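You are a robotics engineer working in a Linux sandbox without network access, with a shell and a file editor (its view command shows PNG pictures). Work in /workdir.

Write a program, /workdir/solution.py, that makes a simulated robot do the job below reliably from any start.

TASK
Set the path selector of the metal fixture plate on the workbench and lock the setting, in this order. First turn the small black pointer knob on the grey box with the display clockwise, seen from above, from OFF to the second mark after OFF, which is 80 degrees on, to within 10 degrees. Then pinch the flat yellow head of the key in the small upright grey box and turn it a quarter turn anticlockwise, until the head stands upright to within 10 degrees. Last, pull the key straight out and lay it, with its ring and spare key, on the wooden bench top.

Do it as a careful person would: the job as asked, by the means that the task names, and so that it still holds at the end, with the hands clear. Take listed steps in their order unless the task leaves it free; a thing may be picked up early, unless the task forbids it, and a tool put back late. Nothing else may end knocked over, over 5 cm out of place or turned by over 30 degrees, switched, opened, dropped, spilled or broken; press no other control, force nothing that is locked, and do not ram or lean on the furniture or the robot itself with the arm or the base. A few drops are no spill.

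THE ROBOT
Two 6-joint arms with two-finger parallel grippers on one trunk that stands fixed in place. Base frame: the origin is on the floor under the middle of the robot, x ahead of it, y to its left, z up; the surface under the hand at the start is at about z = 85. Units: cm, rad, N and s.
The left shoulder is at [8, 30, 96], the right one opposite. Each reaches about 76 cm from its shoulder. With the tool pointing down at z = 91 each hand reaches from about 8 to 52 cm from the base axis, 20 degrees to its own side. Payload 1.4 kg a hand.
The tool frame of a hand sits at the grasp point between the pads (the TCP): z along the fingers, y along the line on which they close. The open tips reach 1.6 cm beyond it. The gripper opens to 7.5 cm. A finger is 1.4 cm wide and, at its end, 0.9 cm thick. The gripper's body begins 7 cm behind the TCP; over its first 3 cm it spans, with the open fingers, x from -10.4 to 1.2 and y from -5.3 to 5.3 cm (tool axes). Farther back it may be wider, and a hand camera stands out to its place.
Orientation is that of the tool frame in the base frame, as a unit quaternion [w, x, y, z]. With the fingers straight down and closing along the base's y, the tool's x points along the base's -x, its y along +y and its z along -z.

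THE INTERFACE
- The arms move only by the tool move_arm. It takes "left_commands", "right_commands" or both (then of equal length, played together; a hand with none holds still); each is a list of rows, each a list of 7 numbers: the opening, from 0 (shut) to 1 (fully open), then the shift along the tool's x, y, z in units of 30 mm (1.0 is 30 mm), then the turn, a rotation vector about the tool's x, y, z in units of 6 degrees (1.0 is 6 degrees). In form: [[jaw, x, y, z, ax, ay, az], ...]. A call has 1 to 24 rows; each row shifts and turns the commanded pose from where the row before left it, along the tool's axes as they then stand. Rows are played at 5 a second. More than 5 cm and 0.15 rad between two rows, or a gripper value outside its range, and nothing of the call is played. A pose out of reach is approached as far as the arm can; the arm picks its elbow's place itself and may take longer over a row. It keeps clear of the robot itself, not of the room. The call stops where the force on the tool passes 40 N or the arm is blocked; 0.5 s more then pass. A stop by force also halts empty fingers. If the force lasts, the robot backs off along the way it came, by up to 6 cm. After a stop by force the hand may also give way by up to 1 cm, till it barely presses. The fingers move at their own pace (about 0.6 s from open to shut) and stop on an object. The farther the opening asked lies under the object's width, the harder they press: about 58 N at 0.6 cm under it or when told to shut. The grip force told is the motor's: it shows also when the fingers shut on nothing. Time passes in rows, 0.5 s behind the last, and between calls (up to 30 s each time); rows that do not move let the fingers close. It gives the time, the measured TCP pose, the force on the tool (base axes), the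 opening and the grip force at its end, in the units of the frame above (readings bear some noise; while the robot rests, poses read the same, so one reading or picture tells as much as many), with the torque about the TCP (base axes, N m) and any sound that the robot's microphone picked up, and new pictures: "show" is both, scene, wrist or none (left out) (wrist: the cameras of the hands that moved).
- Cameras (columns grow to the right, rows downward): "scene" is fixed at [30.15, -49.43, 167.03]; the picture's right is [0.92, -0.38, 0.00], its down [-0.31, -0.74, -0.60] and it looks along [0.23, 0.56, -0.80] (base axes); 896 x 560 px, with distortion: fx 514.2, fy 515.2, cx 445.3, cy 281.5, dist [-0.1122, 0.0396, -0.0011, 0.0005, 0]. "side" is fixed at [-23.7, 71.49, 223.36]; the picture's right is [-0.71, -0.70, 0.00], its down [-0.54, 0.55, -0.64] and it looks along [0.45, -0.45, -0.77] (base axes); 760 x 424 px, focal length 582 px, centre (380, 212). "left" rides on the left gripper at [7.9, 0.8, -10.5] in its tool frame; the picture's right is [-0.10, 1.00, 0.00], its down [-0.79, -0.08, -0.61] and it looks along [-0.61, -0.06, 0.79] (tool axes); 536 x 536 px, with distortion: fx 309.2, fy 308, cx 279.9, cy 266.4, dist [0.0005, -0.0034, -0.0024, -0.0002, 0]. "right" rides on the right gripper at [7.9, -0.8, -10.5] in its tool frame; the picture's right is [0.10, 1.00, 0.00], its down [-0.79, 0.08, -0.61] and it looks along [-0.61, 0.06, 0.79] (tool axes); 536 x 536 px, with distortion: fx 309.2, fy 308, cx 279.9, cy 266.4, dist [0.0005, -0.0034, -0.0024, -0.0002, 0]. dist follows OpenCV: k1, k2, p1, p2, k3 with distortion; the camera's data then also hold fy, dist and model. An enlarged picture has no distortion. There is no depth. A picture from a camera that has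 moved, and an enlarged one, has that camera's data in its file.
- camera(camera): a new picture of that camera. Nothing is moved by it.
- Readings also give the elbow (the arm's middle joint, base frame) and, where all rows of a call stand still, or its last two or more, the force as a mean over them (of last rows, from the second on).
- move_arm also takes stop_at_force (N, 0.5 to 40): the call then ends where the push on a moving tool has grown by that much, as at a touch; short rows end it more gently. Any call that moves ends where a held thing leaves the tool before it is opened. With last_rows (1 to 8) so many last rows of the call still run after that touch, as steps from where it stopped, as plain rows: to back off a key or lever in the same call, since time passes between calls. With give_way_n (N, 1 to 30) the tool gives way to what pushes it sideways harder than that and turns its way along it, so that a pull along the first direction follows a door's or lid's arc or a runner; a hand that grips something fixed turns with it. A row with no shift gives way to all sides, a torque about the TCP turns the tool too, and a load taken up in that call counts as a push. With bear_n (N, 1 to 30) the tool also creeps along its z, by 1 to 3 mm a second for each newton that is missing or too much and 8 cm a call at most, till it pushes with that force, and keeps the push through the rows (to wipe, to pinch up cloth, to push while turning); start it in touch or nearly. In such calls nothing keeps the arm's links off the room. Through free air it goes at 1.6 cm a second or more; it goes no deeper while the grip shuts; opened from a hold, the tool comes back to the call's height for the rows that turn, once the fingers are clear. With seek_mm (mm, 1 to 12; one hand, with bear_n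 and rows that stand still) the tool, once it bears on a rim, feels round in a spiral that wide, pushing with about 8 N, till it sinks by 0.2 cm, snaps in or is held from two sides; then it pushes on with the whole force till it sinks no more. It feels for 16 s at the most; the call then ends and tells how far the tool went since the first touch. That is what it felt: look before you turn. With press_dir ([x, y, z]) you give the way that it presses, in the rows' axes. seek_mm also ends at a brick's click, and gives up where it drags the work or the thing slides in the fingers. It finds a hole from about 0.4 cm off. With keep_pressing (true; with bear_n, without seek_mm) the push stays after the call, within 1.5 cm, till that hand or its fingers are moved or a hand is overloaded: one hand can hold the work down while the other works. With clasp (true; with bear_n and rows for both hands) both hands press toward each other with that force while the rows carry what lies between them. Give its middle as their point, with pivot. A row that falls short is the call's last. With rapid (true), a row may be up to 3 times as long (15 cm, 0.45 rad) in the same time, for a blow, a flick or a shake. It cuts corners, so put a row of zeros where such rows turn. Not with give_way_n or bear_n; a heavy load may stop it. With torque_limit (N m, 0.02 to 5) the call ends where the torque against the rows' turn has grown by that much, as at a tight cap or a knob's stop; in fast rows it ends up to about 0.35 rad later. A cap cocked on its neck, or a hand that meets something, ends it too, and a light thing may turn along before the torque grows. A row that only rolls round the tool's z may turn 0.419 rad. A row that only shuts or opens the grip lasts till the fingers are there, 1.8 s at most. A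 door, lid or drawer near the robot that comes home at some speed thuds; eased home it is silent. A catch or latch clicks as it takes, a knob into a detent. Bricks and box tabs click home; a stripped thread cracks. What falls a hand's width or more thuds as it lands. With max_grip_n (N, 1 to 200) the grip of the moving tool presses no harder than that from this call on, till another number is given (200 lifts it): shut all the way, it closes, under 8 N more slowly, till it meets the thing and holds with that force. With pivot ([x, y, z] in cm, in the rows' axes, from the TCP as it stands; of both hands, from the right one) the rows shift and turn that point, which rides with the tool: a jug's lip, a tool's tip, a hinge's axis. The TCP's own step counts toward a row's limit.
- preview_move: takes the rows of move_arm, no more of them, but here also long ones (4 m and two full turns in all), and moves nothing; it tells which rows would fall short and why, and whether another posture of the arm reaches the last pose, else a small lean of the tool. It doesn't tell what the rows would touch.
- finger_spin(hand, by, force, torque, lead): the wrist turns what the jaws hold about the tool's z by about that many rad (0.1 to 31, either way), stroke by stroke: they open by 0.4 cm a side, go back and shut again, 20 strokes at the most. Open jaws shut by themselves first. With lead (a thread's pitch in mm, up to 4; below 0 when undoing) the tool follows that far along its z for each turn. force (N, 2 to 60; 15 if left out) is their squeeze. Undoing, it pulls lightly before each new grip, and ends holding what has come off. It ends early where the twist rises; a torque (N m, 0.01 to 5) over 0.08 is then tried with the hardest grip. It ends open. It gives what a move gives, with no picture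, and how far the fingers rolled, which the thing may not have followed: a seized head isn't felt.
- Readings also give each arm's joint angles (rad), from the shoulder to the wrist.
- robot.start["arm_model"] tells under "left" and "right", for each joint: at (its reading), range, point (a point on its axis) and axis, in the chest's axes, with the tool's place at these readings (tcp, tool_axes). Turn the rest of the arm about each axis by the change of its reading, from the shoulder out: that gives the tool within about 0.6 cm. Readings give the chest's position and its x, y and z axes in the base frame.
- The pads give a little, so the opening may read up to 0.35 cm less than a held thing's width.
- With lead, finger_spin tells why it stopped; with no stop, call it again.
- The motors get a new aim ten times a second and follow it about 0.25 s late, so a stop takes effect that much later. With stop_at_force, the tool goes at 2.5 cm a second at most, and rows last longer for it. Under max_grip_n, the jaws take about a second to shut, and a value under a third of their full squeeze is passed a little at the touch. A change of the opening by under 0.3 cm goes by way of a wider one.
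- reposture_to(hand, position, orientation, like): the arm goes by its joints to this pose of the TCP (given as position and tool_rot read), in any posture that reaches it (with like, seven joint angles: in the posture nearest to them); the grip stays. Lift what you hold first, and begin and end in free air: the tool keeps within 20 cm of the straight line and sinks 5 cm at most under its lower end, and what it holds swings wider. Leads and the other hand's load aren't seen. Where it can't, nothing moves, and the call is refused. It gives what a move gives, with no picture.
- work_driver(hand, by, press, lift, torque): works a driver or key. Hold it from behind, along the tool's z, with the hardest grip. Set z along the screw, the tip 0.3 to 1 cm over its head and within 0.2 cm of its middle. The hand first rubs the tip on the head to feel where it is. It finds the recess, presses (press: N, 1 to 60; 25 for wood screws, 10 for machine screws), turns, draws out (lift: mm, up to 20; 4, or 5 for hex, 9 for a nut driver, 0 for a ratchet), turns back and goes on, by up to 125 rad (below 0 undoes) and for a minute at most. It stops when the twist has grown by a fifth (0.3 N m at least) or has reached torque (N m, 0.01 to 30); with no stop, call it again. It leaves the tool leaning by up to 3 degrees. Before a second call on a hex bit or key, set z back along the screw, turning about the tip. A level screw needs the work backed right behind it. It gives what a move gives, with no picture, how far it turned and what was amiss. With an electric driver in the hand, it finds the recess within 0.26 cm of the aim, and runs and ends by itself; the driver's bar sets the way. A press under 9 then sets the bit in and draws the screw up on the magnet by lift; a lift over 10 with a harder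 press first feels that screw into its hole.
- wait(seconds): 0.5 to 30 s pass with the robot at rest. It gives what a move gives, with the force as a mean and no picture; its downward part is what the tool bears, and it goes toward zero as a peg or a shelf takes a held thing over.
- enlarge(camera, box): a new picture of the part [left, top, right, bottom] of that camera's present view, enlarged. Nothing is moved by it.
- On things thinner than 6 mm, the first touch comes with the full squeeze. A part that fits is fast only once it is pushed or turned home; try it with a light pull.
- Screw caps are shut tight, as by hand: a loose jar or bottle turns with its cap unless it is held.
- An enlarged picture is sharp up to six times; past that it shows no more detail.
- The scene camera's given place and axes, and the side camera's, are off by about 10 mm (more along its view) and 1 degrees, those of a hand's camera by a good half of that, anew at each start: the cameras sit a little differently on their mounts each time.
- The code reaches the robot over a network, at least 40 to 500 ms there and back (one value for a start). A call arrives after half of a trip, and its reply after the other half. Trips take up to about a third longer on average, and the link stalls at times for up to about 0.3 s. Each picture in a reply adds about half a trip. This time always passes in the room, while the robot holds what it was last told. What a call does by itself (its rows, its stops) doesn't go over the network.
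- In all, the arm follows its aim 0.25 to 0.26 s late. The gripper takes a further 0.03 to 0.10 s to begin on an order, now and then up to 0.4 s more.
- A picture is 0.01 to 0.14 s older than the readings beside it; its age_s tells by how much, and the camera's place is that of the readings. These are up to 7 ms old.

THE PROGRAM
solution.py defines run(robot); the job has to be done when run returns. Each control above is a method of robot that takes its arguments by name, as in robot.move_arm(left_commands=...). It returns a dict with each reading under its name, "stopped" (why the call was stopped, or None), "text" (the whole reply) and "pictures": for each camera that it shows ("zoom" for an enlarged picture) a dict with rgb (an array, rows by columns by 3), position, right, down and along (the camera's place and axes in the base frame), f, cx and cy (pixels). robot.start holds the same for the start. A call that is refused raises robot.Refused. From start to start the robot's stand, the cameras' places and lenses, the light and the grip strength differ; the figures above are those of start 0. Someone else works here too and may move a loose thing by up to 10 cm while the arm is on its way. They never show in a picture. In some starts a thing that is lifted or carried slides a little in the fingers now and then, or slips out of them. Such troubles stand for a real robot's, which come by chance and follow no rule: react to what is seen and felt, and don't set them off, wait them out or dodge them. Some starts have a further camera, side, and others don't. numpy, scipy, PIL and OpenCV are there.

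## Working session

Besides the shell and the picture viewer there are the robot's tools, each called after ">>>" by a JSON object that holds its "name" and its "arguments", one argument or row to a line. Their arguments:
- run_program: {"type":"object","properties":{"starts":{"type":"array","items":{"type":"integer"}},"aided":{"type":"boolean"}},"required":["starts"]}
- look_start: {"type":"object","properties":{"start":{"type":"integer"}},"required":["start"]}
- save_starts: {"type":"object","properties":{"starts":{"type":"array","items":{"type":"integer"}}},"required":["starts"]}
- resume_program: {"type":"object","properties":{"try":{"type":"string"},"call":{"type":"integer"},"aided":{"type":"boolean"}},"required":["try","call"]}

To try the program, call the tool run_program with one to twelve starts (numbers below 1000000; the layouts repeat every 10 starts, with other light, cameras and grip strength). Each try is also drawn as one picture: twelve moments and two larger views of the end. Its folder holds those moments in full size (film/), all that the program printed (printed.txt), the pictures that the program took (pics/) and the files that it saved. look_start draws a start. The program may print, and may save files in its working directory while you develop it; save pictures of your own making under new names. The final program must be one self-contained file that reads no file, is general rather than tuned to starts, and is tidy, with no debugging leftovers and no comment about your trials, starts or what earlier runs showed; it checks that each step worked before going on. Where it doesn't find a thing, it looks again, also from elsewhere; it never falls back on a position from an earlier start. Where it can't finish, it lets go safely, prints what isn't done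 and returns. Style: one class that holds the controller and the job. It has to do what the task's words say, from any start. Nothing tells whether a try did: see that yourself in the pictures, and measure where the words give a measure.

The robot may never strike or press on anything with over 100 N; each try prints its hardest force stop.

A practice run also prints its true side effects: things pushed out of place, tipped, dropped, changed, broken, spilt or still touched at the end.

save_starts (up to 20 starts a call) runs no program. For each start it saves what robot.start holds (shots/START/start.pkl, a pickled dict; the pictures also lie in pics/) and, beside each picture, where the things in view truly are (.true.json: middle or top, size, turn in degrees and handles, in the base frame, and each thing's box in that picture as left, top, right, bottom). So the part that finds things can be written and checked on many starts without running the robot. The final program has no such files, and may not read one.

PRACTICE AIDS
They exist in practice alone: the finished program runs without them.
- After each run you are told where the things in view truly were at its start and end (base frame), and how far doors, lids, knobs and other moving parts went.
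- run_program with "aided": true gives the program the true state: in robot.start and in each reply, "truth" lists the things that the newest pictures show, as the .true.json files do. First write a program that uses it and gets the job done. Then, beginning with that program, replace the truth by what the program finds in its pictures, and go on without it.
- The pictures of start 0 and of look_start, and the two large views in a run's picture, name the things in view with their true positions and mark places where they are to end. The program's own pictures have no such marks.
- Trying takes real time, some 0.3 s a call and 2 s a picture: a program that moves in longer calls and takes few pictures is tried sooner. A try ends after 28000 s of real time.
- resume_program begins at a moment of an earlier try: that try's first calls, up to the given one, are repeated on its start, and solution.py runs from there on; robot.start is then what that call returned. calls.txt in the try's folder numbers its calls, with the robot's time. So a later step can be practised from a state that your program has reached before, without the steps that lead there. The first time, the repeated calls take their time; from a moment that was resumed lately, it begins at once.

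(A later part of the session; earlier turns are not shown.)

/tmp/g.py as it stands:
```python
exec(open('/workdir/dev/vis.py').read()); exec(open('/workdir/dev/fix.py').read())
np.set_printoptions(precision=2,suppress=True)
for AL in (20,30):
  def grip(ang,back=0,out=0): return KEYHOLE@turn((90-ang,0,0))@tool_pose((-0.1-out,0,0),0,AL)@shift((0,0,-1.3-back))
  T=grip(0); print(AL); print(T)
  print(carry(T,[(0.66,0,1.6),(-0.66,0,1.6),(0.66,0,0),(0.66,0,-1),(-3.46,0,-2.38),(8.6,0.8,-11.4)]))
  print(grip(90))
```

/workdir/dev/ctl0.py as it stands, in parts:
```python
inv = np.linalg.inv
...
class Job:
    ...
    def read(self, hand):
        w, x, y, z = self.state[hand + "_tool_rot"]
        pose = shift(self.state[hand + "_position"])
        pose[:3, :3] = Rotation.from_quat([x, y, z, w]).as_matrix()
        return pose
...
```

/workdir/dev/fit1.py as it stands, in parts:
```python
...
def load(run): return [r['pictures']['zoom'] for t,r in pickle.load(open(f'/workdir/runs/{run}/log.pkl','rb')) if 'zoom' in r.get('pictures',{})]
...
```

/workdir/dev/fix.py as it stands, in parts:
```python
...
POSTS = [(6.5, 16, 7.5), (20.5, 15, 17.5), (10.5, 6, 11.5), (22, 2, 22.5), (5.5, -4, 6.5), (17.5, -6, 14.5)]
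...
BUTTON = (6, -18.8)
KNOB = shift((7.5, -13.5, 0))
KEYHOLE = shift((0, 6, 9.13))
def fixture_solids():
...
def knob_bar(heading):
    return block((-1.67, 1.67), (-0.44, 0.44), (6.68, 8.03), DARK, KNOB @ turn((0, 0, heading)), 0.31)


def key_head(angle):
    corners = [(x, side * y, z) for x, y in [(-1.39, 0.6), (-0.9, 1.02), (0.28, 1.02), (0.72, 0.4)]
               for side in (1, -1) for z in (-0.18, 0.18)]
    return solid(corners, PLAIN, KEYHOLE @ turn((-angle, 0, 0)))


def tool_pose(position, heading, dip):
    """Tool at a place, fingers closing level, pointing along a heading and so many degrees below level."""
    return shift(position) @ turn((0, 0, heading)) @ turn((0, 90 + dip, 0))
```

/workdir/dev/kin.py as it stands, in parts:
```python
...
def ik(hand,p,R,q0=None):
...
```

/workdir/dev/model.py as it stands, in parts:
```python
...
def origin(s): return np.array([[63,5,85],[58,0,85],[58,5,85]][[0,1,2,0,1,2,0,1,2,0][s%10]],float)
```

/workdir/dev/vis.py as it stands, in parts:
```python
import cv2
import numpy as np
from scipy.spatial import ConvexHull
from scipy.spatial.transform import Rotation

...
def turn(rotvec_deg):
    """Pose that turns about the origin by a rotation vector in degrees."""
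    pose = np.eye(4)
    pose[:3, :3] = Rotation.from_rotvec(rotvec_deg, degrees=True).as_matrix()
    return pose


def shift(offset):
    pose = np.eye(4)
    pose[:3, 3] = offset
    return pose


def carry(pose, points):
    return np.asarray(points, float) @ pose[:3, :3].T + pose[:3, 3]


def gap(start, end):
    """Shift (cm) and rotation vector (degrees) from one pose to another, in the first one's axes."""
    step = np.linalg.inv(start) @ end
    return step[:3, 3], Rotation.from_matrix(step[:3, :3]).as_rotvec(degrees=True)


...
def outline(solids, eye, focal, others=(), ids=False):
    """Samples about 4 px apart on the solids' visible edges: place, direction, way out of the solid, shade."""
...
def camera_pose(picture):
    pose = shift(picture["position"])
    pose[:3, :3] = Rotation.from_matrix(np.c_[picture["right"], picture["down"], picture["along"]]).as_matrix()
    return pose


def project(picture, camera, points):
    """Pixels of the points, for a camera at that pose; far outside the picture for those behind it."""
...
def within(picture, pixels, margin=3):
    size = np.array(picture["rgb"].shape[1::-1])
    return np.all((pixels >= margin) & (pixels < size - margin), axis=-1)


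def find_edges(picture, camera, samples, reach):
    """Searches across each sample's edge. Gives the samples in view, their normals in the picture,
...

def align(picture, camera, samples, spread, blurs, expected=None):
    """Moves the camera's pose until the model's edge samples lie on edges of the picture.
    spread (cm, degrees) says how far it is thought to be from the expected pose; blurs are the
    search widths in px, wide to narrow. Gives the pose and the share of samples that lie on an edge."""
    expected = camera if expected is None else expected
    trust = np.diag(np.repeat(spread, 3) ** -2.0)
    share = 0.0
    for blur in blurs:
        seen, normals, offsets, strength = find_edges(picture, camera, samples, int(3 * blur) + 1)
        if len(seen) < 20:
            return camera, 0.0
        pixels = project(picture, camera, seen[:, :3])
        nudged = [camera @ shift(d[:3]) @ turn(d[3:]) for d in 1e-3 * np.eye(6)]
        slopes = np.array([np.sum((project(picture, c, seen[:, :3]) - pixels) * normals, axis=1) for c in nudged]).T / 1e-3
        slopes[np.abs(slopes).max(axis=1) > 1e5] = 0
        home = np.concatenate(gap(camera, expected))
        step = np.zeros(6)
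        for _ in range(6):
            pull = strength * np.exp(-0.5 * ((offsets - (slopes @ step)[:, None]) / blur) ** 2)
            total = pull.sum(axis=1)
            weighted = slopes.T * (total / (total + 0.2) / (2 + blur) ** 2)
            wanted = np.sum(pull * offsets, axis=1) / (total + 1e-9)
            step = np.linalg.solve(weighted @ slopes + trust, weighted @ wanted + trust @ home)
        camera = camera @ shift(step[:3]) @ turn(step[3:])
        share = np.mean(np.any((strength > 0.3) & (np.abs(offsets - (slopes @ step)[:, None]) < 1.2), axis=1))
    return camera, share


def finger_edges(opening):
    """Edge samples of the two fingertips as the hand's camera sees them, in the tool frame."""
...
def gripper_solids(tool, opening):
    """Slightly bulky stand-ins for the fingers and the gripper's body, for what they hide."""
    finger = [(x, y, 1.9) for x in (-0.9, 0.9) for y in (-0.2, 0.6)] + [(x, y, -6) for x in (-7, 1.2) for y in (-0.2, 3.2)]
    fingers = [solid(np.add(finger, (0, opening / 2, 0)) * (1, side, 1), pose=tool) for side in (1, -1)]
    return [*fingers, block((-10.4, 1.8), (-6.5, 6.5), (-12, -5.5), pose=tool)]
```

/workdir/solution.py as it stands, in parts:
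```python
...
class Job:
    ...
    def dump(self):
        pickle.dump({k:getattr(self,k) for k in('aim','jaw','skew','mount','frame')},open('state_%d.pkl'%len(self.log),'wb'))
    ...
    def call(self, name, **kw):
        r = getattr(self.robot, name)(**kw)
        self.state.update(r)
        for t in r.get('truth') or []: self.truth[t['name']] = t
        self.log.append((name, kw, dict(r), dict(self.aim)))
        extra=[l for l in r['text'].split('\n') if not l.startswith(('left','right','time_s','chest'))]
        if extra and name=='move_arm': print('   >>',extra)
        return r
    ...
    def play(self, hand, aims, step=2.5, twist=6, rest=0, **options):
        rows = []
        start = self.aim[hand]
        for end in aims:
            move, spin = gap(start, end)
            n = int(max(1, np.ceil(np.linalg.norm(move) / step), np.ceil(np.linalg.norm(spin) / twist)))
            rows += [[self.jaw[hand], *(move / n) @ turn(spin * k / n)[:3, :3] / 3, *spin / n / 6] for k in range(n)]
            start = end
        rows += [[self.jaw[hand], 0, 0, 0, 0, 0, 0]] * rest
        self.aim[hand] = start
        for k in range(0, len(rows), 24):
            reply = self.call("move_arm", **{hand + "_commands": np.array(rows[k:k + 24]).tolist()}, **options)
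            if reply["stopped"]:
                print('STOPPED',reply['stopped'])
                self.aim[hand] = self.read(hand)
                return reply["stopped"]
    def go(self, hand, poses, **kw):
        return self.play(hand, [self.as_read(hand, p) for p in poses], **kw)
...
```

```bash
cd /workdir/dev; cat > find.py <<'EOF'
def colour_maps(rgb):
    """How yellow and how blue each pixel is, with the picture's colour cast taken out."""
    image = cv2.GaussianBlur(rgb.astype(np.float32), (0, 0), 1.0)
    greyish = np.ptp(image, axis=2) < 0.25 * image.max(axis=2) + 1
    cast = image[greyish].mean(axis=0) + 1
    red, green, blue = np.moveaxis(image * (cast.mean() / cast), 2, 0)
    yellow = (np.minimum(red, green) - blue - 0.5 * np.abs(red - green)) / (green + 15)
    return np.clip(yellow * 3 - 0.75, 0, 1), np.clip((blue - np.maximum(red, green)) / (blue + 15) * 4 - 0.3, 0, 1)


def likely_places(picture, bench_height):
    """Poses of the fixture on the bench that fit the picture's yellow and blue spots, the best first."""
    camera = camera_pose(picture)
    scale = picture["f"] / np.linalg.norm(camera[:3, 3] - (60, 0, bench_height))
    yellow, blue = (cv2.GaussianBlur(m, (0, 0), 0.7 * scale) - cv2.GaussianBlur(m, (0, 0), 3 * scale)
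                    for m in colour_maps(picture["rgb"]))
    spots = [(yellow, (*BUTTON, 7.0)), (yellow, carry(KEYHOLE, (-0.3, 0, 0)))] + [(blue, (x, y, top - 2.2)) for x, y, top in POSTS]
    grid = np.mgrid[35:80:0.75, -35:35:0.75, bench_height:bench_height + 1].reshape(3, -1).T
    yaws = np.arange(-45, 45.1, 2.5)
    scores = np.zeros((len(yaws), len(grid)))
    for score, yaw in zip(scores, yaws):
        for response, spot in spots:
            pixels = project(picture, camera, grid + carry(turn((0, 0, yaw)), spot))
            seen = within(picture, pixels)
            columns, rows = np.rint(pixels[seen]).astype(int).T
            score[seen] += np.sqrt(np.maximum(response[rows, columns], 0))
    for _ in range(4):
        k, m = np.unravel_index(scores.argmax(), scores.shape)
        yield shift(grid[m]) @ turn((0, 0, yaws[k])), scores[k, m]
        scores[np.ix_(np.abs(yaws - yaws[k]) < 6, np.linalg.norm(grid - grid[m], axis=1) < 3)] = 0
EOF
cat > tfind.py <<'EOF'
import sys,pickle,time
for f in('vis.py','fix.py','find.py'): exec(open(f).read())
from model import origin
np.set_printoptions(precision=1,suppress=True,linewidth=170); inv=np.linalg.inv
S=fixture_solids(); ims=[]
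for s in range(int(sys.argv[1]),int(sys.argv[2])):
    st=pickle.load(open(f'../shots/{s}/start.pkl','rb'))
    for name in('scene','side'):
        P=st['pictures'].get(name)
        if P is None: continue
        t=time.time(); out=[]
        for F,sc in likely_places(P,85):
            cam=inv(F)@camera_pose(P); smp=outline(S,cam[:3,3],P['f'])
            c,q=align(P,cam,smp,(2,2),(4,3,2,1,1))
            F2=camera_pose(P)@inv(c)
            out.append('%.2f q%.2f %s %4.1f'%(sc,q,F[:2,3]-origin(s)[:2],gap(np.eye(4),F)[1][2]))
            if len(out)==1: e=(F2[:3,3]-origin(s),gap(np.eye(4),F2)[1])
            if len(out)==2: break
        print(s,name,' | '.join(out),*e,'%.1fs'%(time.time()-t))
        if name=='scene':
            y,b=colour_maps(P['rgb']); im=P['rgb']//2; im[...,0]=np.maximum(im[...,0],y*255); im[...,2]=np.maximum(im[...,2],b*255)
            u=project(P,camera_pose(P),origin(s)+(10,0,5)).astype(int); ims.append(np.pad(im,((150,150),(200,200),(0,0)))[u[1]:u[1]+300,u[0]:u[0]+400])
cv2.imwrite('/tmp/m.png',np.vstack([np.hstack(ims[i:i+4]) for i in range(0,12,4)])[...,::-1])
EOF
python3 tfind.py 0 20
```

```text
0 scene 4.92 q0.88 [-1.8 -1. ]  0.0 | 3.26 q0.87 [-2.5  1.2] -7.5 [-2.6 -1.1  1.1] [ 0.3  1.2 -0.1] 1.4s
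0 side 3.95 q0.83 [ 0.5 -0.2]  0.0 | 2.40 q0.30 [  0.5 -22. ] -45.0 [ 0.  -0.   0.9] [-0.3  0.   0.3] 1.1s
1 scene 5.28 q0.83 [0.2 1. ]  0.0 | 2.65 q0.82 [ 1.  -0.5]  7.5 [0.4 1.  0.2] [0.8 0.3 0.6] 1.4s
1 side 4.49 q0.81 [-0.5 -2. ]  2.5 | 3.22 q0.81 [-1.2 -0.5] -5.0 [-0.9 -1.9  0.3] [-0.6  0.4  0. ] 1.3s
2 scene 5.05 q0.82 [-0.5 -1.8]  0.0 | 2.97 q0.79 [-0.5 -0.2] -7.5 [ 0.1 -1.2 -0.5] [-0.4  0.  -0.1] 1.5s
2 side 4.16 q0.92 [ 1. -1.]  0.0 | 3.20 q0.24 [  2.5 -21.2] -45.0 [ 0.8 -0.9  0.5] [-0.3 -0.2  0.5] 1.4s
3 scene 4.53 q0.84 [-1.8 -1. ]  0.0 | 2.97 q0.72 [-1.8 -0.2] -7.5 [-1.3  0.5 -1.1] [-0.4  0.9 -0.1] 1.4s
3 side 5.11 q0.86 [-0.2  0.5]  0.0 | 2.80 q0.83 [-1.  2.] -7.5 [-0.2  0.7  0.5] [ 0.1 -0.2  0.1] 1.0s
4 scene 4.99 q0.78 [-1.2 -0.5]  0.0 | 3.04 q0.77 [ 0.2 -2. ]  7.5 [-0.2 -1.5 -0.7] [-0.3 -0.   0.7] 1.2s
4 side 4.06 q0.78 [-1.2 -0.5]  0.0 | 2.60 q0.75 [-2.   0.2] -7.5 [-1.2 -0.5 -0. ] [-0.1  0.   0.2] 1.1s
5 scene 4.42 q0.79 [1.  1.2]  0.0 | 2.90 q0.75 [1.8 0.5]  7.5 [0.5 0.5 1. ] [ 0.1 -0.4 -0.1] 1.2s
5 side 4.61 q0.82 [ 0.2 -1. ]  0.0 | 2.53 q0.30 [  1.8 -23.5] -40.0 [-0.1 -0.8  1.4] [-0.2 -0.6 -0.5] 1.1s
6 scene 4.71 q0.82 [-4.  2.]  0.0 | 2.70 q0.80 [-4.8  3.5] -7.5 [-3.6  1.1 -0.9] [ 0.8  0.8 -1. ] 1.2s
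6 side 4.87 q0.87 [-0.2 -0.2]  0.0 | 2.44 q0.87 [-1.  2.] -7.5 [-0.4  0.3  0.5] [-0.3  0.1 -0. ] 1.1s
7 scene 4.14 q0.75 [ 1.8 -5.8]  0.0 | 2.54 q0.56 [ 2.5 -7.2]  7.5 [ 0.4 -5.   1.7] [-1.2  0.2  0.3] 1.1s
7 side 4.96 q0.81 [0.2 1. ]  0.0 | 2.64 q0.80 [ 1.  -0.5]  7.5 [-0.4  0.1  1. ] [0.2 0.  0.1] 1.2s
8 scene 5.13 q0.88 [-1.2  2.8]  0.0 | 3.18 q0.87 [-0.5  1.2]  7.5 [-2.2  1.5  1.7] [ 0.4 -0.3  0.9] 1.2s
8 side 4.81 q0.82 [-0.5 -0.2]  0.0 | 2.62 q0.28 [  1. -22.] -37.5 [-0.5 -0.8 -0.1] [-0.2 -0.1 -0.1] 1.2s
9 scene 4.91 q0.89 [-1. -1.]  0.0 | 2.69 q0.86 [-1.  -2.5]  7.5 [-0.9 -0.9 -0.2] [-0.7  0.1  0.4] 1.5s
9 side 5.01 q0.90 [ 0.5 -1.8]  0.0 | 2.67 q0.88 [ 1.2 -3.2]  7.5 [ 0.6 -1.3  0.5] [-0.3 -1.   0.1] 1.0s
10 scene 5.19 q0.87 [-0.2  0.5]  0.0 | 3.39 q0.31 [ 0.5 -1. ]  7.5 [-0.1 -0.1  0.8] [ 0.5 -0.1  0. ] 1.4s
10 side 4.66 q0.84 [-1.   1.2]  0.0 | 2.57 q0.31 [ -1. -40.] -32.5 [ 0.2  0.3 -1. ] [-0.1  0.1  0.4] 1.2s
11 scene 4.85 q0.86 [-1.2 -0.5]  2.5 | 3.24 q0.86 [-2.  1.] -5.0 [-0.5  0.5 -1.1] [-0.6 -0.   1. ] 1.3s
11 side 4.71 q0.91 [-0.5  1. ]  0.0 | 2.60 q0.30 [  1. -35.] -30.0 [-0.1  0.1 -0.4] [ 0.1 -0.2 -0. ] 1.1s
12 scene 4.89 q0.81 [-1.2 -1. ]  0.0 | 2.81 q0.79 [-1.2  0.5] -7.5 [ 0.1  0.2 -1.5] [-0.6 -0.2  0.2] 1.2s
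12 side 4.88 q0.82 [-2.8  0.5]  0.0 | 2.61 q0.82 [-3.5  1.2] -7.5 [-2.6 -0.4 -0.3] [-0.1  0.8 -0.3] 1.1s
13 scene 4.95 q0.87 [-0.2  3.5]  2.5 | 2.86 q0.86 [-1.  5.] -5.0 [ 0.2  2.7 -0.9] [0.7 0.2 1.4] 1.3s
13 side 4.98 q0.90 [-1.   1.2]  0.0 | 2.87 q0.33 [-1.8  3.5] -7.5 [-1.2  1.4  1.2] [0.7 0.6 0.1] 1.2s
14 scene 5.31 q0.80 [-1.2 -0.5]  0.0 | 3.09 q0.79 [-1.2  1. ] -7.5 [-0.6  0.  -0.4] [0.1 0.3 0.3] 1.4s
14 side 4.59 q0.76 [0.2 1.8] -2.5 | 3.12 q0.75 [0.2 0.2]  5.0 [ 0.1  1.1 -0.1] [ 0.4 -0.1 -0.1] 1.0s
15 scene 5.11 q0.90 [1.  0.5]  0.0 | 3.18 q0.31 [0.2 2.8] -7.5 [0.9 0.2 0.6] [ 0.3 -0.  -0.1] 1.4s
15 side 4.45 q0.90 [ 0.2 -1. ]  2.5 | 2.63 q0.89 [1. 2.] -5.0 [0.3 0.6 0.8] [-0.1 -0.1  0.5] 1.2s
16 scene 4.47 q0.86 [ 0.5 -1. ]  0.0 | 3.00 q0.82 [ 2.  -1.8]  7.5 [ 0.6 -1.6  0.6] [-0.3 -0.8 -0.5] 1.3s
16 side 4.64 q0.83 [-1.   1.2]  0.0 | 2.58 q0.35 [ -1.8 -39.2] -32.5 [-0.2  0.  -1.2] [0.2 0.2 0.1] 1.1s
17 scene 4.89 q0.78 [ 2.5 -2. ]  0.0 | 2.92 q0.78 [ 2.5 -0.5] -7.5 [ 1.3 -0.7  2. ] [-0.7 -1.3 -0.3] 1.2s
17 side 5.07 q0.87 [ 1.  -0.5]  0.0 | 3.10 q0.85 [0.2 1.8] -7.5 [ 0.4 -0.3  0.6] [-0.1 -0.1 -0.4] 1.1s
18 scene 4.92 q0.74 [0.2 0.5]  0.0 | 2.65 q0.72 [ 1.8 -1. ]  7.5 [ 0.9  0.1 -0. ] [ 0.2 -0.2  0.2] 1.1s
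18 side 5.35 q0.86 [ 0.2 -0.2]  0.0 | 3.16 q0.85 [0.2 1.2] -7.5 [ 0.5 -0.2 -0. ] [-0.3 -0.4  0.1] 0.7s
19 scene 5.19 q0.81 [ 1.2 -1. ]  0.0 | 2.74 q0.82 [0.5 0.5] -7.5 [ 1.  -0.7  0.8] [-0.3 -0.5 -0.2] 1.3s
19 side 4.46 q0.88 [2.  1.2]  0.0 | 2.50 q0.87 [ 2.  -0.2]  7.5 [ 0.2 -0.   2. ] [-0.  -0.4  0.2] 1.1s
```

View /tmp/m.png

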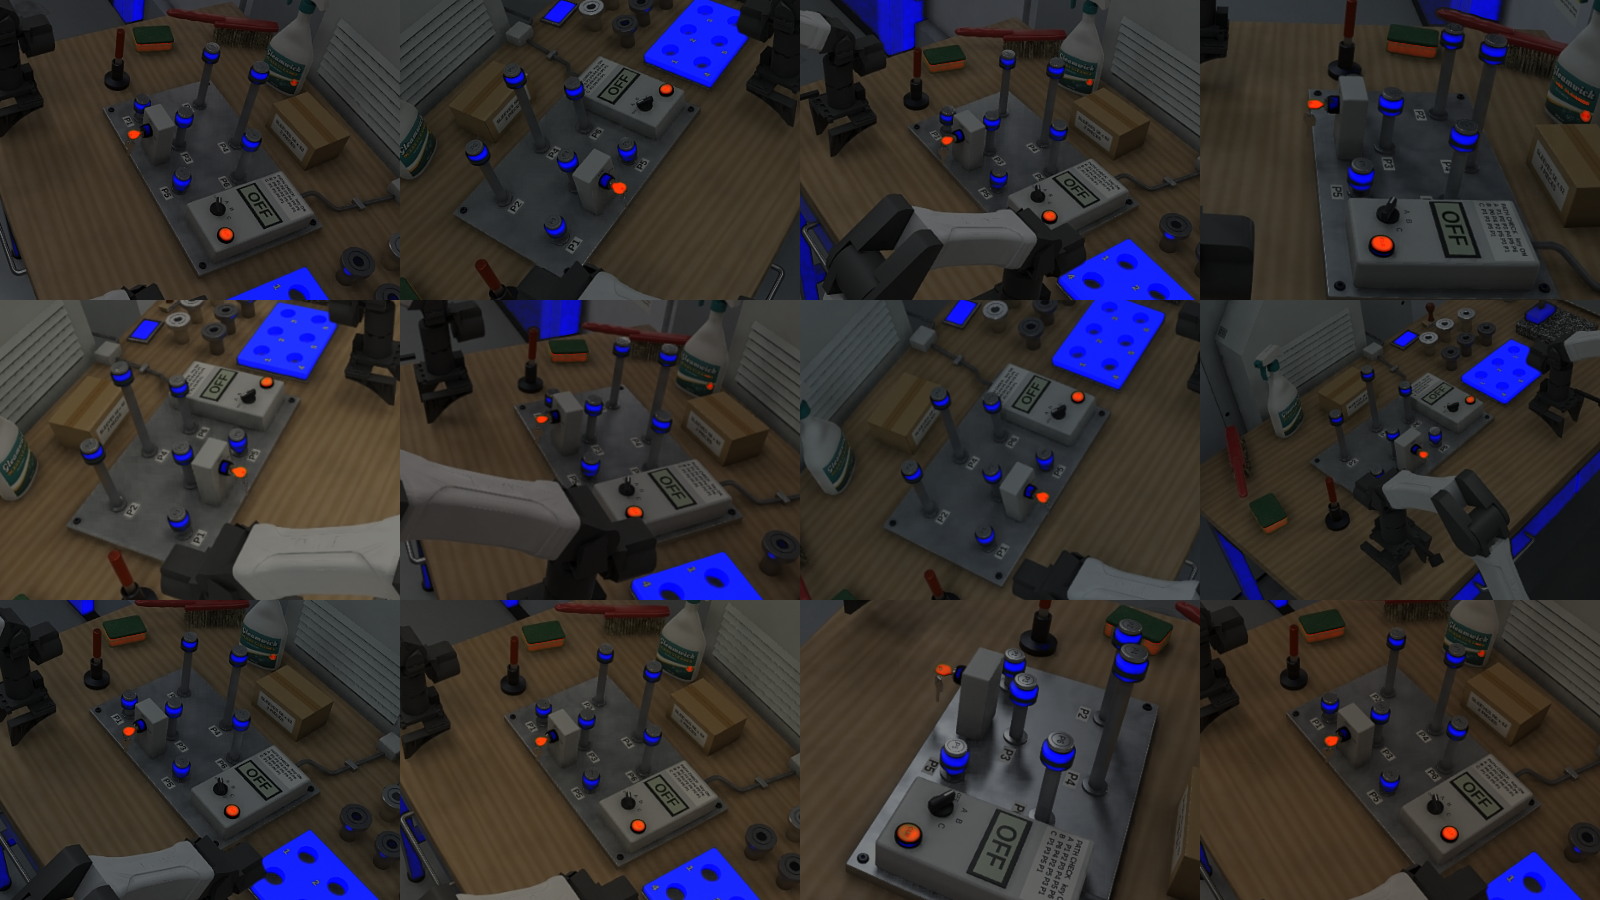

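```bash
cd /workdir
cd dev; cat > /tmp/r.py <<'EOF'
import sys; sys.path.insert(0,'/workdir/dev')
exec(open('/workdir/dev/vis.py').read()); exec(open('/workdir/dev/fix.py').read())
import kin
inv=np.linalg.inv
np.set_printoptions(precision=2,suppress=True,linewidth=170)
O=[(63,5,85),(58,0,85),(58,5,85)]
def t(h,P,o,q0=None):
    P=shift(o)@P; q,e=kin.ik(h,P[:3,3],P[:3,:3],q0); return q,round(e,2)
for hd,back,z,dip in ((20,12,17,48),(25,13,16,48)):
  for o in O: print(hd,back,z,dip,*t('right',KNOB@turn((0,0,hd))@tool_pose((-back,0,z),0,dip),o))
for p,hd,dip in (((-20,8,14),-10,62),((-18,8,12),-10,65),((-10,6,1.7),-15,85),((-2,6,3.4),-20,65),((2,6,3.4),-20,50)):
  for o in O: print(p,hd,dip,*t('left',tool_pose(p,hd,dip),o))
G=shift((0,0,0))@turn((90,0,0))@tool_pose((0,0,0),0,31)@shift((-0.66,0,-1.6))
for roll,pitch,yaw in((50,20,0),(55,20,-15),(50,20,-20)):
 for p in((-10,9,7),(-10,3,1.7)):
  for o in O:
    T=shift(p)@turn((0,0,yaw))@turn((0,pitch,0))@turn((-roll,0,0))@shift((0.9,0,0))@G
    print(roll,pitch,yaw,p,*t('left',T,o),carry(T,[(8.6,.8,-11.4),(1.2,-5.3,-7),(.66,-.8,1.6),(-.66,-.8,1.6)])[:,2])
print(kin.S['arm_model']['left'].keys(), [k for k in kin.S], kin.S['chest axes'])
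EOF
python3 /tmp/r.py
```

```text
20 12 17 48 [ 0.31  0.69  0.    0.86  0.86  1.54 -0.03] 0.0
20 12 17 48 [ 0.23  0.39  0.    1.33  0.69  1.49 -0.09] 0.0
20 12 17 48 [ 0.35  0.45  0.    1.25  0.72  1.57 -0.  ] 0.0
25 13 16 48 [ 0.27  0.63  0.    1.    0.78  1.46 -0.12] 0.0
25 13 16 48 [ 0.19  0.36  0.    1.41  0.66  1.4  -0.19] 0.0
25 13 16 48 [ 0.3   0.41  0.    1.34  0.66  1.48 -0.1 ] 0.0
(-20, 8, 14) -10 62 [0.46 0.24 0.   1.54 0.89 1.7  0.25] 0.0
(-20, 8, 14) -10 62 [0.65 0.19 0.   1.6  0.91 1.79 0.43] 0.0
(-20, 8, 14) -10 62 [0.53 0.08 0.   1.73 0.87 1.73 0.31] 0.0
(-18, 8, 12) -10 65 [0.43 0.36 0.   1.45 0.91 1.68 0.23] 0.0
(-18, 8, 12) -10 65 [0.61 0.29 0.   1.54 0.91 1.75 0.4 ] 0.0
(-18, 8, 12) -10 65 [0.49 0.19 0.   1.67 0.86 1.7  0.29] 0.0
(-10, 6, 1.7) -15 85 [0.38 1.28 0.   0.24 1.5  1.58 0.12] 0.99
(-10, 6, 1.7) -15 85 [0.5  1.1  0.   0.59 1.37 1.59 0.24] 0.0
(-10, 6, 1.7) -15 85 [0.42 0.93 0.   0.91 1.21 1.58 0.15] 0.0
(-2, 6, 3.4) -20 65 [ 0.33  1.26  0.    0.24  1.18  1.56 -0.02] 0.57
(-2, 6, 3.4) -20 65 [0.45 0.99 0.   0.75 0.96 1.61 0.09] 0.0
(-2, 6, 3.4) -20 65 [0.36 0.87 0.   0.99 0.85 1.58 0.01] 0.0
(2, 6, 3.4) -20 50 [ 0.31  1.03  0.    0.77  0.64  1.54 -0.03] 0.0
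(2, 6, 3.4) -20 50 [0.43 0.86 0.   1.09 0.49 1.62 0.06] 0.0
(2, 6, 3.4) -20 50 [ 0.34  0.78  0.    1.24  0.42  1.56 -0.01] 0.0
50 20 0 (-10, 9, 7) [ 0.56  0.64  0.    1.35  0.61  2.26 -0.11] 0.0 [12.31  8.96  6.21  6.79]
50 20 0 (-10, 9, 7) [0.72 0.63 0.   1.36 0.74 2.33 0.07] 0.0 [12.31  8.96  6.21  6.79]
50 20 0 (-10, 9, 7) [ 0.63  0.49  0.    1.59  0.58  2.29 -0.04] 0.0 [12.31  8.96  6.21  6.79]
50 20 0 (-10, 3, 1.7) [0.67 0.86 0.   1.18 0.65 2.31 0.01] 0.0 [7.01 3.66 0.91 1.49]
50 20 0 (-10, 3, 1.7) [0.81 0.89 0.   1.12 0.81 2.37 0.19] 0.0 [7.01 3.66 0.91 1.49]
50 20 0 (-10, 3, 1.7) [0.73 0.72 0.   1.43 0.6  2.34 0.09] 0.0 [7.01 3.66 0.91 1.49]
55 20 -15 (-10, 9, 7) [ 0.52  0.49  0.    1.59  0.37  2.04 -0.33] 0.0 [12.25  9.51  6.26  6.9 ]
55 20 -15 (-10, 9, 7) [ 0.68  0.46  0.    1.63  0.44  2.14 -0.18] 0.0 [12.25  9.51  6.26  6.9 ]
55 20 -15 (-10, 9, 7) [ 0.59  0.34  0.    1.81  0.34  2.08 -0.27] 0.0 [12.25  9.51  6.26  6.9 ]
55 20 -15 (-10, 3, 1.7) [ 0.63  0.69  0.    1.49  0.33  2.11 -0.23] 0.0 [6.95 4.21 0.96 1.6 ]
55 20 -15 (-10, 3, 1.7) [ 0.79  0.68  0.    1.48  0.42  2.2  -0.08] 0.0 [6.95 4.21 0.96 1.6 ]
55 20 -15 (-10, 3, 1.7) [ 0.7   0.55  0.    1.71  0.28  2.15 -0.16] 0.0 [6.95 4.21 0.96 1.6 ]
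50 20 -20 (-10, 9, 7) [ 0.53  0.46  0.    1.68  0.27  2.04 -0.48] 0.0 [12.31  8.96  6.21  6.79]
50 20 -20 (-10, 9, 7) [ 0.7   0.43  0.    1.71  0.34  2.14 -0.33] 0.0 [12.31  8.96  6.21  6.79]
50 20 -20 (-10, 9, 7) [ 0.6   0.31  0.    1.88  0.24  2.08 -0.42] 0.0 [12.31  8.96  6.21  6.79]
50 20 -20 (-10, 3, 1.7) [ 0.65  0.66  0.    1.57  0.22  2.11 -0.38] 0.0 [7.01 3.66 0.91 1.49]
50 20 -20 (-10, 3, 1.7) [ 0.8   0.66  0.    1.57  0.31  2.2  -0.23] 0.0 [7.01 3.66 0.91 1.49]
50 20 -20 (-10, 3, 1.7) [ 0.72  0.53  0.    1.78  0.18  2.15 -0.32] 0.0 [7.01 3.66 0.91 1.49]
dict_keys(['at', 'range', 'point', 'axis', 'slides', 'tcp', 'tool_axes']) ['stopped', 'text', 'time_s', 'left_position', 'left_tool_rot', 'left_ft_force', 'left_ft_torque', 'left_gripper_width', 'left_gripper_force', 'left_joint angles', 'left_elbow', 'right_position', 'right_tool_rot', 'right_ft_force', 'right_ft_torque', 'right_gripper_width', 'right_gripper_force', 'right_joint angles', 'right_elbow', 'chest position', 'chest axes', 'pictures', 'arm_model'] [[1.0, 0.0, 0.0], [0.0, 1.0, 0.0], [0.0, 0.0, 1.0]]
```

```bash
cd /workdir/dev; cat > job.py <<'EOF'


HANDS = ("left", "right")
BENCH_HEIGHT = 85.0
FULL_OPENING = 7.5
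JOINT_PLAY = np.array([4, 15, 0, 11, 9, 4, 3]) / 1000  # rad by which friction makes each joint trail its aim
GOOD_FIT = 0.55  # share of the model's edges that must be found in a picture
KNOB_OFF, KNOB_WANTED = 60, -20  # headings of the pointer


class SelectorJob:
    """Sets the selector with the right hand, then turns, pulls and lays down the key with the left.

    All poses are planned in the fixture's frame. The motors' readings are off by more than the small
    parts allow, so each hand keeps its own link from readings to fixture and renews it by looking."""

    def __init__(self, robot):
        self.robot = robot
        self.state = dict(robot.start)
        self.solids = fixture_solids()
        self.home = {hand: self.read(hand) for hand in HANDS}
        self.aim = dict(self.home)
        self.opening = {hand: FULL_OPENING for hand in HANDS}
        self.mount = {}  # camera in the tool frame
        self.frame = {}  # fixture in the base frame, as that hand's readings have it
        self.skew = {hand: np.eye(4) for hand in HANDS}  # true tool against the read one

    # ---- moving ----

    def call(self, control, **arguments):
        reply = getattr(self.robot, control)(**arguments)
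        self.state.update(reply)
        return reply

    def read(self, hand):
        w, x, y, z = self.state[hand + "_tool_rot"]
        pose = shift(self.state[hand + "_position"])
        pose[:3, :3] = Rotation.from_quat([x, y, z, w]).as_matrix()
        return pose

    def width(self, hand):
        return self.state[hand + "_gripper_width"]

    def where(self, hand):
        return inv(self.frame[hand]) @ self.read(hand) @ self.skew[hand]

    def as_read(self, hand, pose):
        return self.frame[hand] @ pose @ inv(self.skew[hand])

    def play(self, hand, aims, step=2.5, twist=6.0, rest=0, **options):
        """Commands straight moves through poses of the base frame, so many cm and degrees a row."""
        jaw = self.opening[hand] / FULL_OPENING
        rows = []
        for aim in aims:
            move, spin = gap(self.aim[hand], aim)
            count = int(np.ceil(max(np.linalg.norm(move) / step, np.linalg.norm(spin) / twist, 1)))
            rows += [[jaw, *move @ turn(spin * k / count)[:3, :3] / count / 3, *spin / count / 6] for k in range(count)]
            self.aim[hand] = aim
        rows += [[jaw, 0, 0, 0, 0, 0, 0]] * rest
        for first in range(0, len(rows), 24):
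            commands = {hand + "_commands": np.array(rows[first:first + 24]).tolist()}
            stopped = self.call("move_arm", **commands, **options)["stopped"]
            if stopped:
                self.aim[hand] = self.read(hand)
                raise InterruptedError(stopped)

    def travel(self, hand, poses, **options):
        self.play(hand, [self.as_read(hand, pose) for pose in poses], **options)

    def jacobian(self, hand):
        """Shift (cm) and turn (degrees) of the tool, in its own axes, for a rad of each joint."""
        model = self.robot.start["arm_model"][hand]
        link, axes, points = np.eye(4), [], []
        for angle, at, point, axis in zip(self.state[hand + "_joint angles"], model["at"], model["point"], model["axis"]):
            axes.append(link[:3, :3] @ axis)
            points.append(carry(link, point))
            link = link @ shift(point) @ turn(np.multiply(axis, np.degrees(angle - at))) @ inv(shift(point))
        tool_axes = link[:3, :3] @ np.transpose(model["tool_axes"])
        shifts = np.cross(axes, carry(link, model["tcp"]) - points)
        return np.c_[shifts @ tool_axes, np.degrees(axes) @ tool_axes].T

    def step_to(self, hand, pose, **options):
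        """A short, exact move: the aim leads the goal by what friction will hold each joint back."""
        goal, now, jacobian = self.as_read(hand, pose), self.read(hand), self.jacobian(hand)
        need, lead = (np.linalg.lstsq(jacobian, np.concatenate(gap(now, to)), rcond=1e-3)[0] for to in (goal, self.aim[hand]))
        lead += (np.abs(need) > 0.003) * (JOINT_PLAY * np.sign(need) - np.clip(lead, -JOINT_PLAY, JOINT_PLAY))
        offset = jacobian @ lead
        self.play(hand, [goal @ shift(offset[:3]) @ turn(offset[3:])], **{"step": 1.0, "twist": 4.0, **options})

    def home_in(self, hand, pose, tolerance, parts=()):
        """Steps to a pose and corrects by eye until the hand is within so many cm of it along each axis."""
        for _ in range(6):
            self.step_to(hand, pose)
            self.must_see(hand, parts)
            if np.all(np.abs(self.where(hand) - pose)[:3, 3] < tolerance):
                return True
        return False

    def set_fingers(self, hand, opening, **options):
        self.opening[hand] = opening
        self.play(hand, [], rest=1, **options)
        self.play(hand, [], rest=3)

    # ---- seeing ----

    def picture(self, camera):
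        return self.call("camera", camera=camera)["pictures"][camera]

    def calibrate(self, hand):
        """Finds how the camera truly sits on the hand, from the fingertips in its picture."""
        picture = self.robot.start["pictures"][hand]
        told = inv(self.read(hand)) @ camera_pose(picture)
        mount, share = align(picture, told, finger_edges(self.width(hand)), (0.5, 0.35), (10, 8, 5, 3, 2, 1, 1))
        self.mount[hand] = mount if share > GOOD_FIT else told

    def fixture_in(self, picture):
        """Position and yaw of the fixture in the base frame, or None if the picture doesn't show it."""
        for place in likely_places(picture, BENCH_HEIGHT):
            camera = inv(place) @ camera_pose(picture)
            camera, share = align(picture, camera, outline(self.solids, camera[:3, 3], picture["f"]), (2, 2), (4, 3, 2, 1, 1))
            if share > GOOD_FIT:
                position, spin = gap(inv(camera_pose(picture)), inv(camera))
                return position[0], position[1], spin[2]
        return None

    def find_fixture(self):
        fixed = [name for name in self.robot.start["pictures"] if name not in HANDS]
        found = [self.fixture_in(self.robot.start["pictures"][name]) for name in fixed]
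        if not any(found):
            raise RuntimeError("the fixture was not found")
        x, y, yaw = np.mean([place for place in found if place], axis=0)
        self.frame = {hand: shift((x, y, BENCH_HEIGHT)) @ turn((0, 0, yaw)) for hand in HANDS}

    def look(self, hand, parts=(), sweep=0):
        """Fits the fixture's edges to a new picture from the hand, trying views up to sweep degrees
        off the expected one, and renews the hand's link to the fixture. Gives the picture, or None."""
        picture = self.picture(hand)
        expected = self.where(hand) @ self.mount[hand]

        def samples_from(camera):
            gripper = gripper_solids(camera @ inv(self.mount[hand]), self.width(hand))
            return outline([*self.solids, *parts], camera[:3, 3], picture["f"], gripper)

        camera, spread = expected, (0.4, 1.5)
        if sweep:
            samples, spread, angles = samples_from(expected), (2, 4), range(-sweep, sweep + 1, 3)
            fits = (align(picture, expected @ turn((a, b, 0)), samples[::2], spread, (8, 5, 3, 2, 1), expected) for a in angles for b in angles)
            camera = max(fits, key=lambda fit: fit[1])[0]
        samples = samples_from(camera)
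        fits = (align(picture, camera, samples, spread, blurs, expected) for blurs in ((6, 4, 3, 2, 1, 1), (3, 2, 1, 1)))
        camera, share = max(fits, key=lambda fit: fit[1])
        self.last = (camera, share, samples)
        if share < GOOD_FIT:
            return None
        tool, read = camera @ inv(self.mount[hand]), self.read(hand)
        self.frame[hand] = shift(read[:3, 3] - carry(self.frame[hand], tool[:3, 3])) @ self.frame[hand]
        self.skew[hand] = turn(gap(read, self.frame[hand] @ tool)[1])
        return picture

    def must_see(self, hand, parts=(), sweeps=(0, 6, 12)):
        for sweep in sweeps:
            picture = self.look(hand, parts, sweep)
            if picture:
                return picture
        raise RuntimeError(f"the {hand} hand's camera lost sight of the fixture")

    def close_up(self, hand, picture, point, radius):
        """An enlarged picture of so many cm round a point of the fixture's frame, and the camera's pose."""
        camera = self.where(hand) @ self.mount[hand]
        middle = project(picture, camera, point)
        half = radius * picture["f"] / np.linalg.norm(point - camera[:3, 3])
        box = np.clip(np.r_[middle - half, middle + half], 0, np.tile(picture["rgb"].shape[1::-1], 2))
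        return self.call("enlarge", camera=hand, box=box.astype(int).tolist())["pictures"]["zoom"], camera

    def knob_heading(self):
        """Takes the right hand to a good view of the knob and measures where it points."""
        view = KNOB @ turn((0, 0, 22)) @ tool_pose((-12.5, 0, 17), 0, 48)
        self.travel("right", [view])
        picture = self.must_see("right", sweeps=(9, 15))
        zoom, camera = self.close_up("right", picture, carry(KNOB, (0, 0, 7)), 5.5)
        camera, _ = align(zoom, camera, outline(self.solids, camera[:3, 3], zoom["f"]), (0.05, 0.3), (5, 3, 2))
        headings = np.arange(-75, 76, 2.0)
        scores = [edge_score(zoom, camera, outline([knob_bar(heading)], camera[:3, 3], zoom["f"])) for heading in headings]
        self.scores = scores
        return headings[np.argmax(scores)]

    # ---- the job ----

    def turn_knob(self, start):
        """Pinches the knob's bar from above, turns it from a heading to the wanted one and lets go."""
        def grip(heading, up=0.0, back=0.0):
            return KNOB @ turn((0, 0, heading)) @ tool_pose((-0.3 - back, 0, 8.15 + up), 0, 21)

        heading, bar = float(np.clip(start, -20, 50)), [knob_bar(start)]
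        self.opening["right"] = 3.0
        self.travel("right", [grip(heading, 7, 3)])
        self.must_see("right", bar, (6, 12))
        self.step_to("right", grip(heading, 4.5))
        self.must_see("right", bar)
        if not self.home_in("right", grip(heading, 2.5), 0.3, bar):
            raise RuntimeError("the hand did not settle over the knob")
        self.step_to("right", grip(heading, 1.0))
        self.step_to("right", grip(heading))
        self.set_fingers("right", 0, max_grip_n=20)
        if 0.5 < self.width("right") < 1.4:
            self.travel("right", [grip(angle) for angle in np.linspace(heading, KNOB_WANTED, 19)[1:]])
            heading = KNOB_WANTED
        self.set_fingers("right", 2.6)
        self.travel("right", [grip(heading, 3, 0.5), grip(heading, 6, 4)], step=1.0)

    def set_selector(self):
        self.play("right", [shift((0, 0, 12)) @ self.aim["right"]])
        heading = self.knob_heading()
        for _ in range(3):
            self.turn_knob(heading)
            heading = self.knob_heading()
            if abs(heading - KNOB_WANTED) <= 6:
                break
        else:
            raise RuntimeError(f"the knob stands at {KNOB_OFF - heading:.0f} degrees from OFF")
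        self.frame["left"] = self.frame["right"]
        self.opening["right"] = FULL_OPENING
        self.play("right", [shift((0, 0, 12)) @ self.home["right"]])

    def pinch_key(self):
        """Slides the fingers over the level head from its right side, which sweeps the ring out of the way."""
        def pinch(aside=0.0, out=0.0, angle=0.0):
            tip = turn((-angle, 0, 0)) @ shift((0.05 - out, -0.1 - aside, 0))
            return KEYHOLE @ tip @ turn((90, 0, 0)) @ tool_pose((0, 0, 0), 0, 31) @ shift((-0.66, 0, -1.6))

        head = [key_head(0)]
        self.opening["left"] = 1.7
        self.travel("left", [shift((0, 0, 2)) @ pinch(4, 8, 50), pinch(5, 5)])
        self.must_see("left", head, (6, 12))
        for aside, out in ((5, 1), (3.6, 0)):
            self.step_to("left", pinch(aside, out))
            self.must_see("left", head)
        if not self.home_in("left", pinch(2.2), (0.25, 0.4, 0.3), head):
            raise RuntimeError("the hand did not settle beside the key")
        self.home_in("left", pinch(1.0), (0.25, 0.4, 0.35), head)
        self.home_in("left", pinch(), (0.3, 0.3, 0.5), head)
        self.set_fingers("left", 0, max_grip_n=200)
        self.must_see("left", head)
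        self.hold = inv(KEYHOLE) @ self.where("left")

    def key_pose(self, angle, out=0.0):
        return KEYHOLE @ shift((-out, 0, 0)) @ turn((-angle, 0, 0)) @ self.hold

    def key_angle(self):
        return -gap(KEYHOLE, self.where("left") @ inv(self.hold))[1][0]

    def twist_key(self, wanted, tolerance):
        lead = 0.0
        for _ in range(4):
            start = self.key_angle()
            self.travel("left", [self.key_pose(angle) for angle in np.linspace(start, wanted + lead, 2 + int(abs(wanted - start) / 4))[1:]])
            self.must_see("left", [key_head(wanted)])
            missing = wanted - self.key_angle()
            if abs(missing) < tolerance:
                return True
            lead = np.clip(lead + missing, -8, 8)
        return False

    def turn_key(self):
        self.pinch_key()
        for angle in (20, 45, 70):
            self.twist_key(angle, 12)
        self.twist_key(98, 2)
        self.twist_key(91, 3)

    def pull_key(self):
        for out in (0.8, 2.0, 4.0):
            self.step_to("left", self.key_pose(91, out), step=0.5)
            self.must_see("left")

    def lay_key(self):
        def pose(y, z):
            return shift((-10, y, z)) @ turn((0, 20, 0)) @ turn((-50, 0, 0)) @ shift((0.9, 0, 0)) @ self.hold

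        self.travel("left", [pose(9, 7.5)], step=1.0, twist=4.0)
        self.must_see("left")
        for y, z in ((7.5, 5.6), (5.5, 4), (4, 2.7), (3.3, 1.8)):
            self.step_to("left", pose(y, z))
            self.must_see("left")
        self.set_fingers("left", 1.6)
        self.travel("left", [self.where("left") @ shift((0, 0, -5))], step=1.0)
        self.opening["left"] = FULL_OPENING
        self.travel("left", [SURVEY])
        self.must_see("left", sweeps=(6, 12))

    def run(self):
        for hand in HANDS:
            self.calibrate(hand)
        self.find_fixture()
        self.set_selector()
        self.play("left", [shift((0, 0, 12)) @ self.aim["left"]])
        self.travel("left", [SURVEY])
        self.must_see("left", [key_head(0)], (9, 15))
        self.turn_key()
        self.pull_key()
        self.lay_key()


SURVEY = tool_pose((-20, 8, 14), -10, 62)


def run(robot):
    SelectorJob(robot).run()
EOF
python3 - <<'EOF'
s=open('vis.py').read()
s=s.replace("import numpy as np\n","import numpy as np\nfrom numpy.linalg import inv\n").replace("np.linalg.inv(","inv(")
s=s.replace('''def align(''','''def edge_score(picture, camera, samples):
    """How well the samples lie on edges of the picture, from 0 to 1."""
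    _, _, offsets, strength = find_edges(picture, camera, samples, 5)
    return np.sum(np.max(strength * np.exp(-offsets ** 2 / 8), axis=1)) / max(len(samples), 1)


def align(''')
open('vis.py','w').write(s)
s=open('find.py').read()
s=s.replace(", scores[k, m]\n","\n")
open('find.py','w').write(s)
EOF
cat > dbg.py <<'EOF'


import pickle
np.set_printoptions(precision=2,suppress=True,linewidth=190)
class Dbg(SelectorJob):
    def __init__(s,robot):
        s.log=[]; s.truth={t['name']:t for t in robot.start.get('truth') or []}; super().__init__(robot)
    def tr(s):
        t=s.truth
        return '' if not t else ' T%s %s'%([t[k]['now'] for k in ('path selector','fixture key switch','fixture key ring','plain spare fixture key') if k in t],t.get('fixture key',{}).get('centre'))
    def call(s,c,**kw):
        r=super().call(c,**kw)
        for t in r.get('truth') or []: s.truth[t['name']]=t
        s.log.append((c,kw,dict(r),dict(s.aim)))
        if c=='move_arm':
            ex=[l[:150] for l in r['text'].split('\n') if not l.startswith(('left','right','time_s','chest','truth'))]
            if ex: print('   >>',len(s.log),ex)
        return r
    def look(s,h,parts=(),sweep=0):
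        T=s.where(h); P=super().look(h,parts,sweep); c,q,smp=s.last; s.log[-1][2].update(cam=c,smp=smp,exp=T@s.mount[h],mount=s.mount[h]); T2=c@inv(s.mount[h]); L=s.state
        g=s.goal
        print('%3d %s sw%-2d q%.2f'%(len(s.log),h[0],sweep,q),'at',T2[:3,3],'d',T2[:3,3]-T[:3,3],gap(T,T2)[1].round(0),'err',T2[:3,3]-g[:3,3],gap(g,T2)[1].round(0),'F',np.round(L[h+'_ft_force']).astype(int),'w',s.width(h),s.tr())
        return P
    def as_read(s,h,p): s.goal=p; return super().as_read(h,p)
    def set_fingers(s,h,o,**k):
        super().set_fingers(h,o,**k); print('%3d fingers'%len(s.log),h,o,'->',s.width(h),s.state[h+'_gripper_force'],'at',s.where(h)[:3,3],s.tr())
    def knob_heading(s):
        h=super().knob_heading(); print('KNOB',h,'%.2f'%max(s.scores),s.tr()); return h
    def twist_key(s,w,t):
        r=super().twist_key(w,t); print('KEY',w,'%.1f'%s.key_angle(),r); return r
def run(robot):
    j=Dbg(robot)
    try: j.run()
    finally: pickle.dump(j.log,open('log.pkl','wb')); print('end t',j.state['time_s'])
EOF
cat > mk.sh <<'EOF'
cd /workdir/dev; cat vis.py fix.py find.py job.py "$@" > ../solution.py; python3 -m py_compile ../solution.py; rm -rf ../__pycache__
EOF
sh mk.sh dbg.py
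```

```text
(no output)
```

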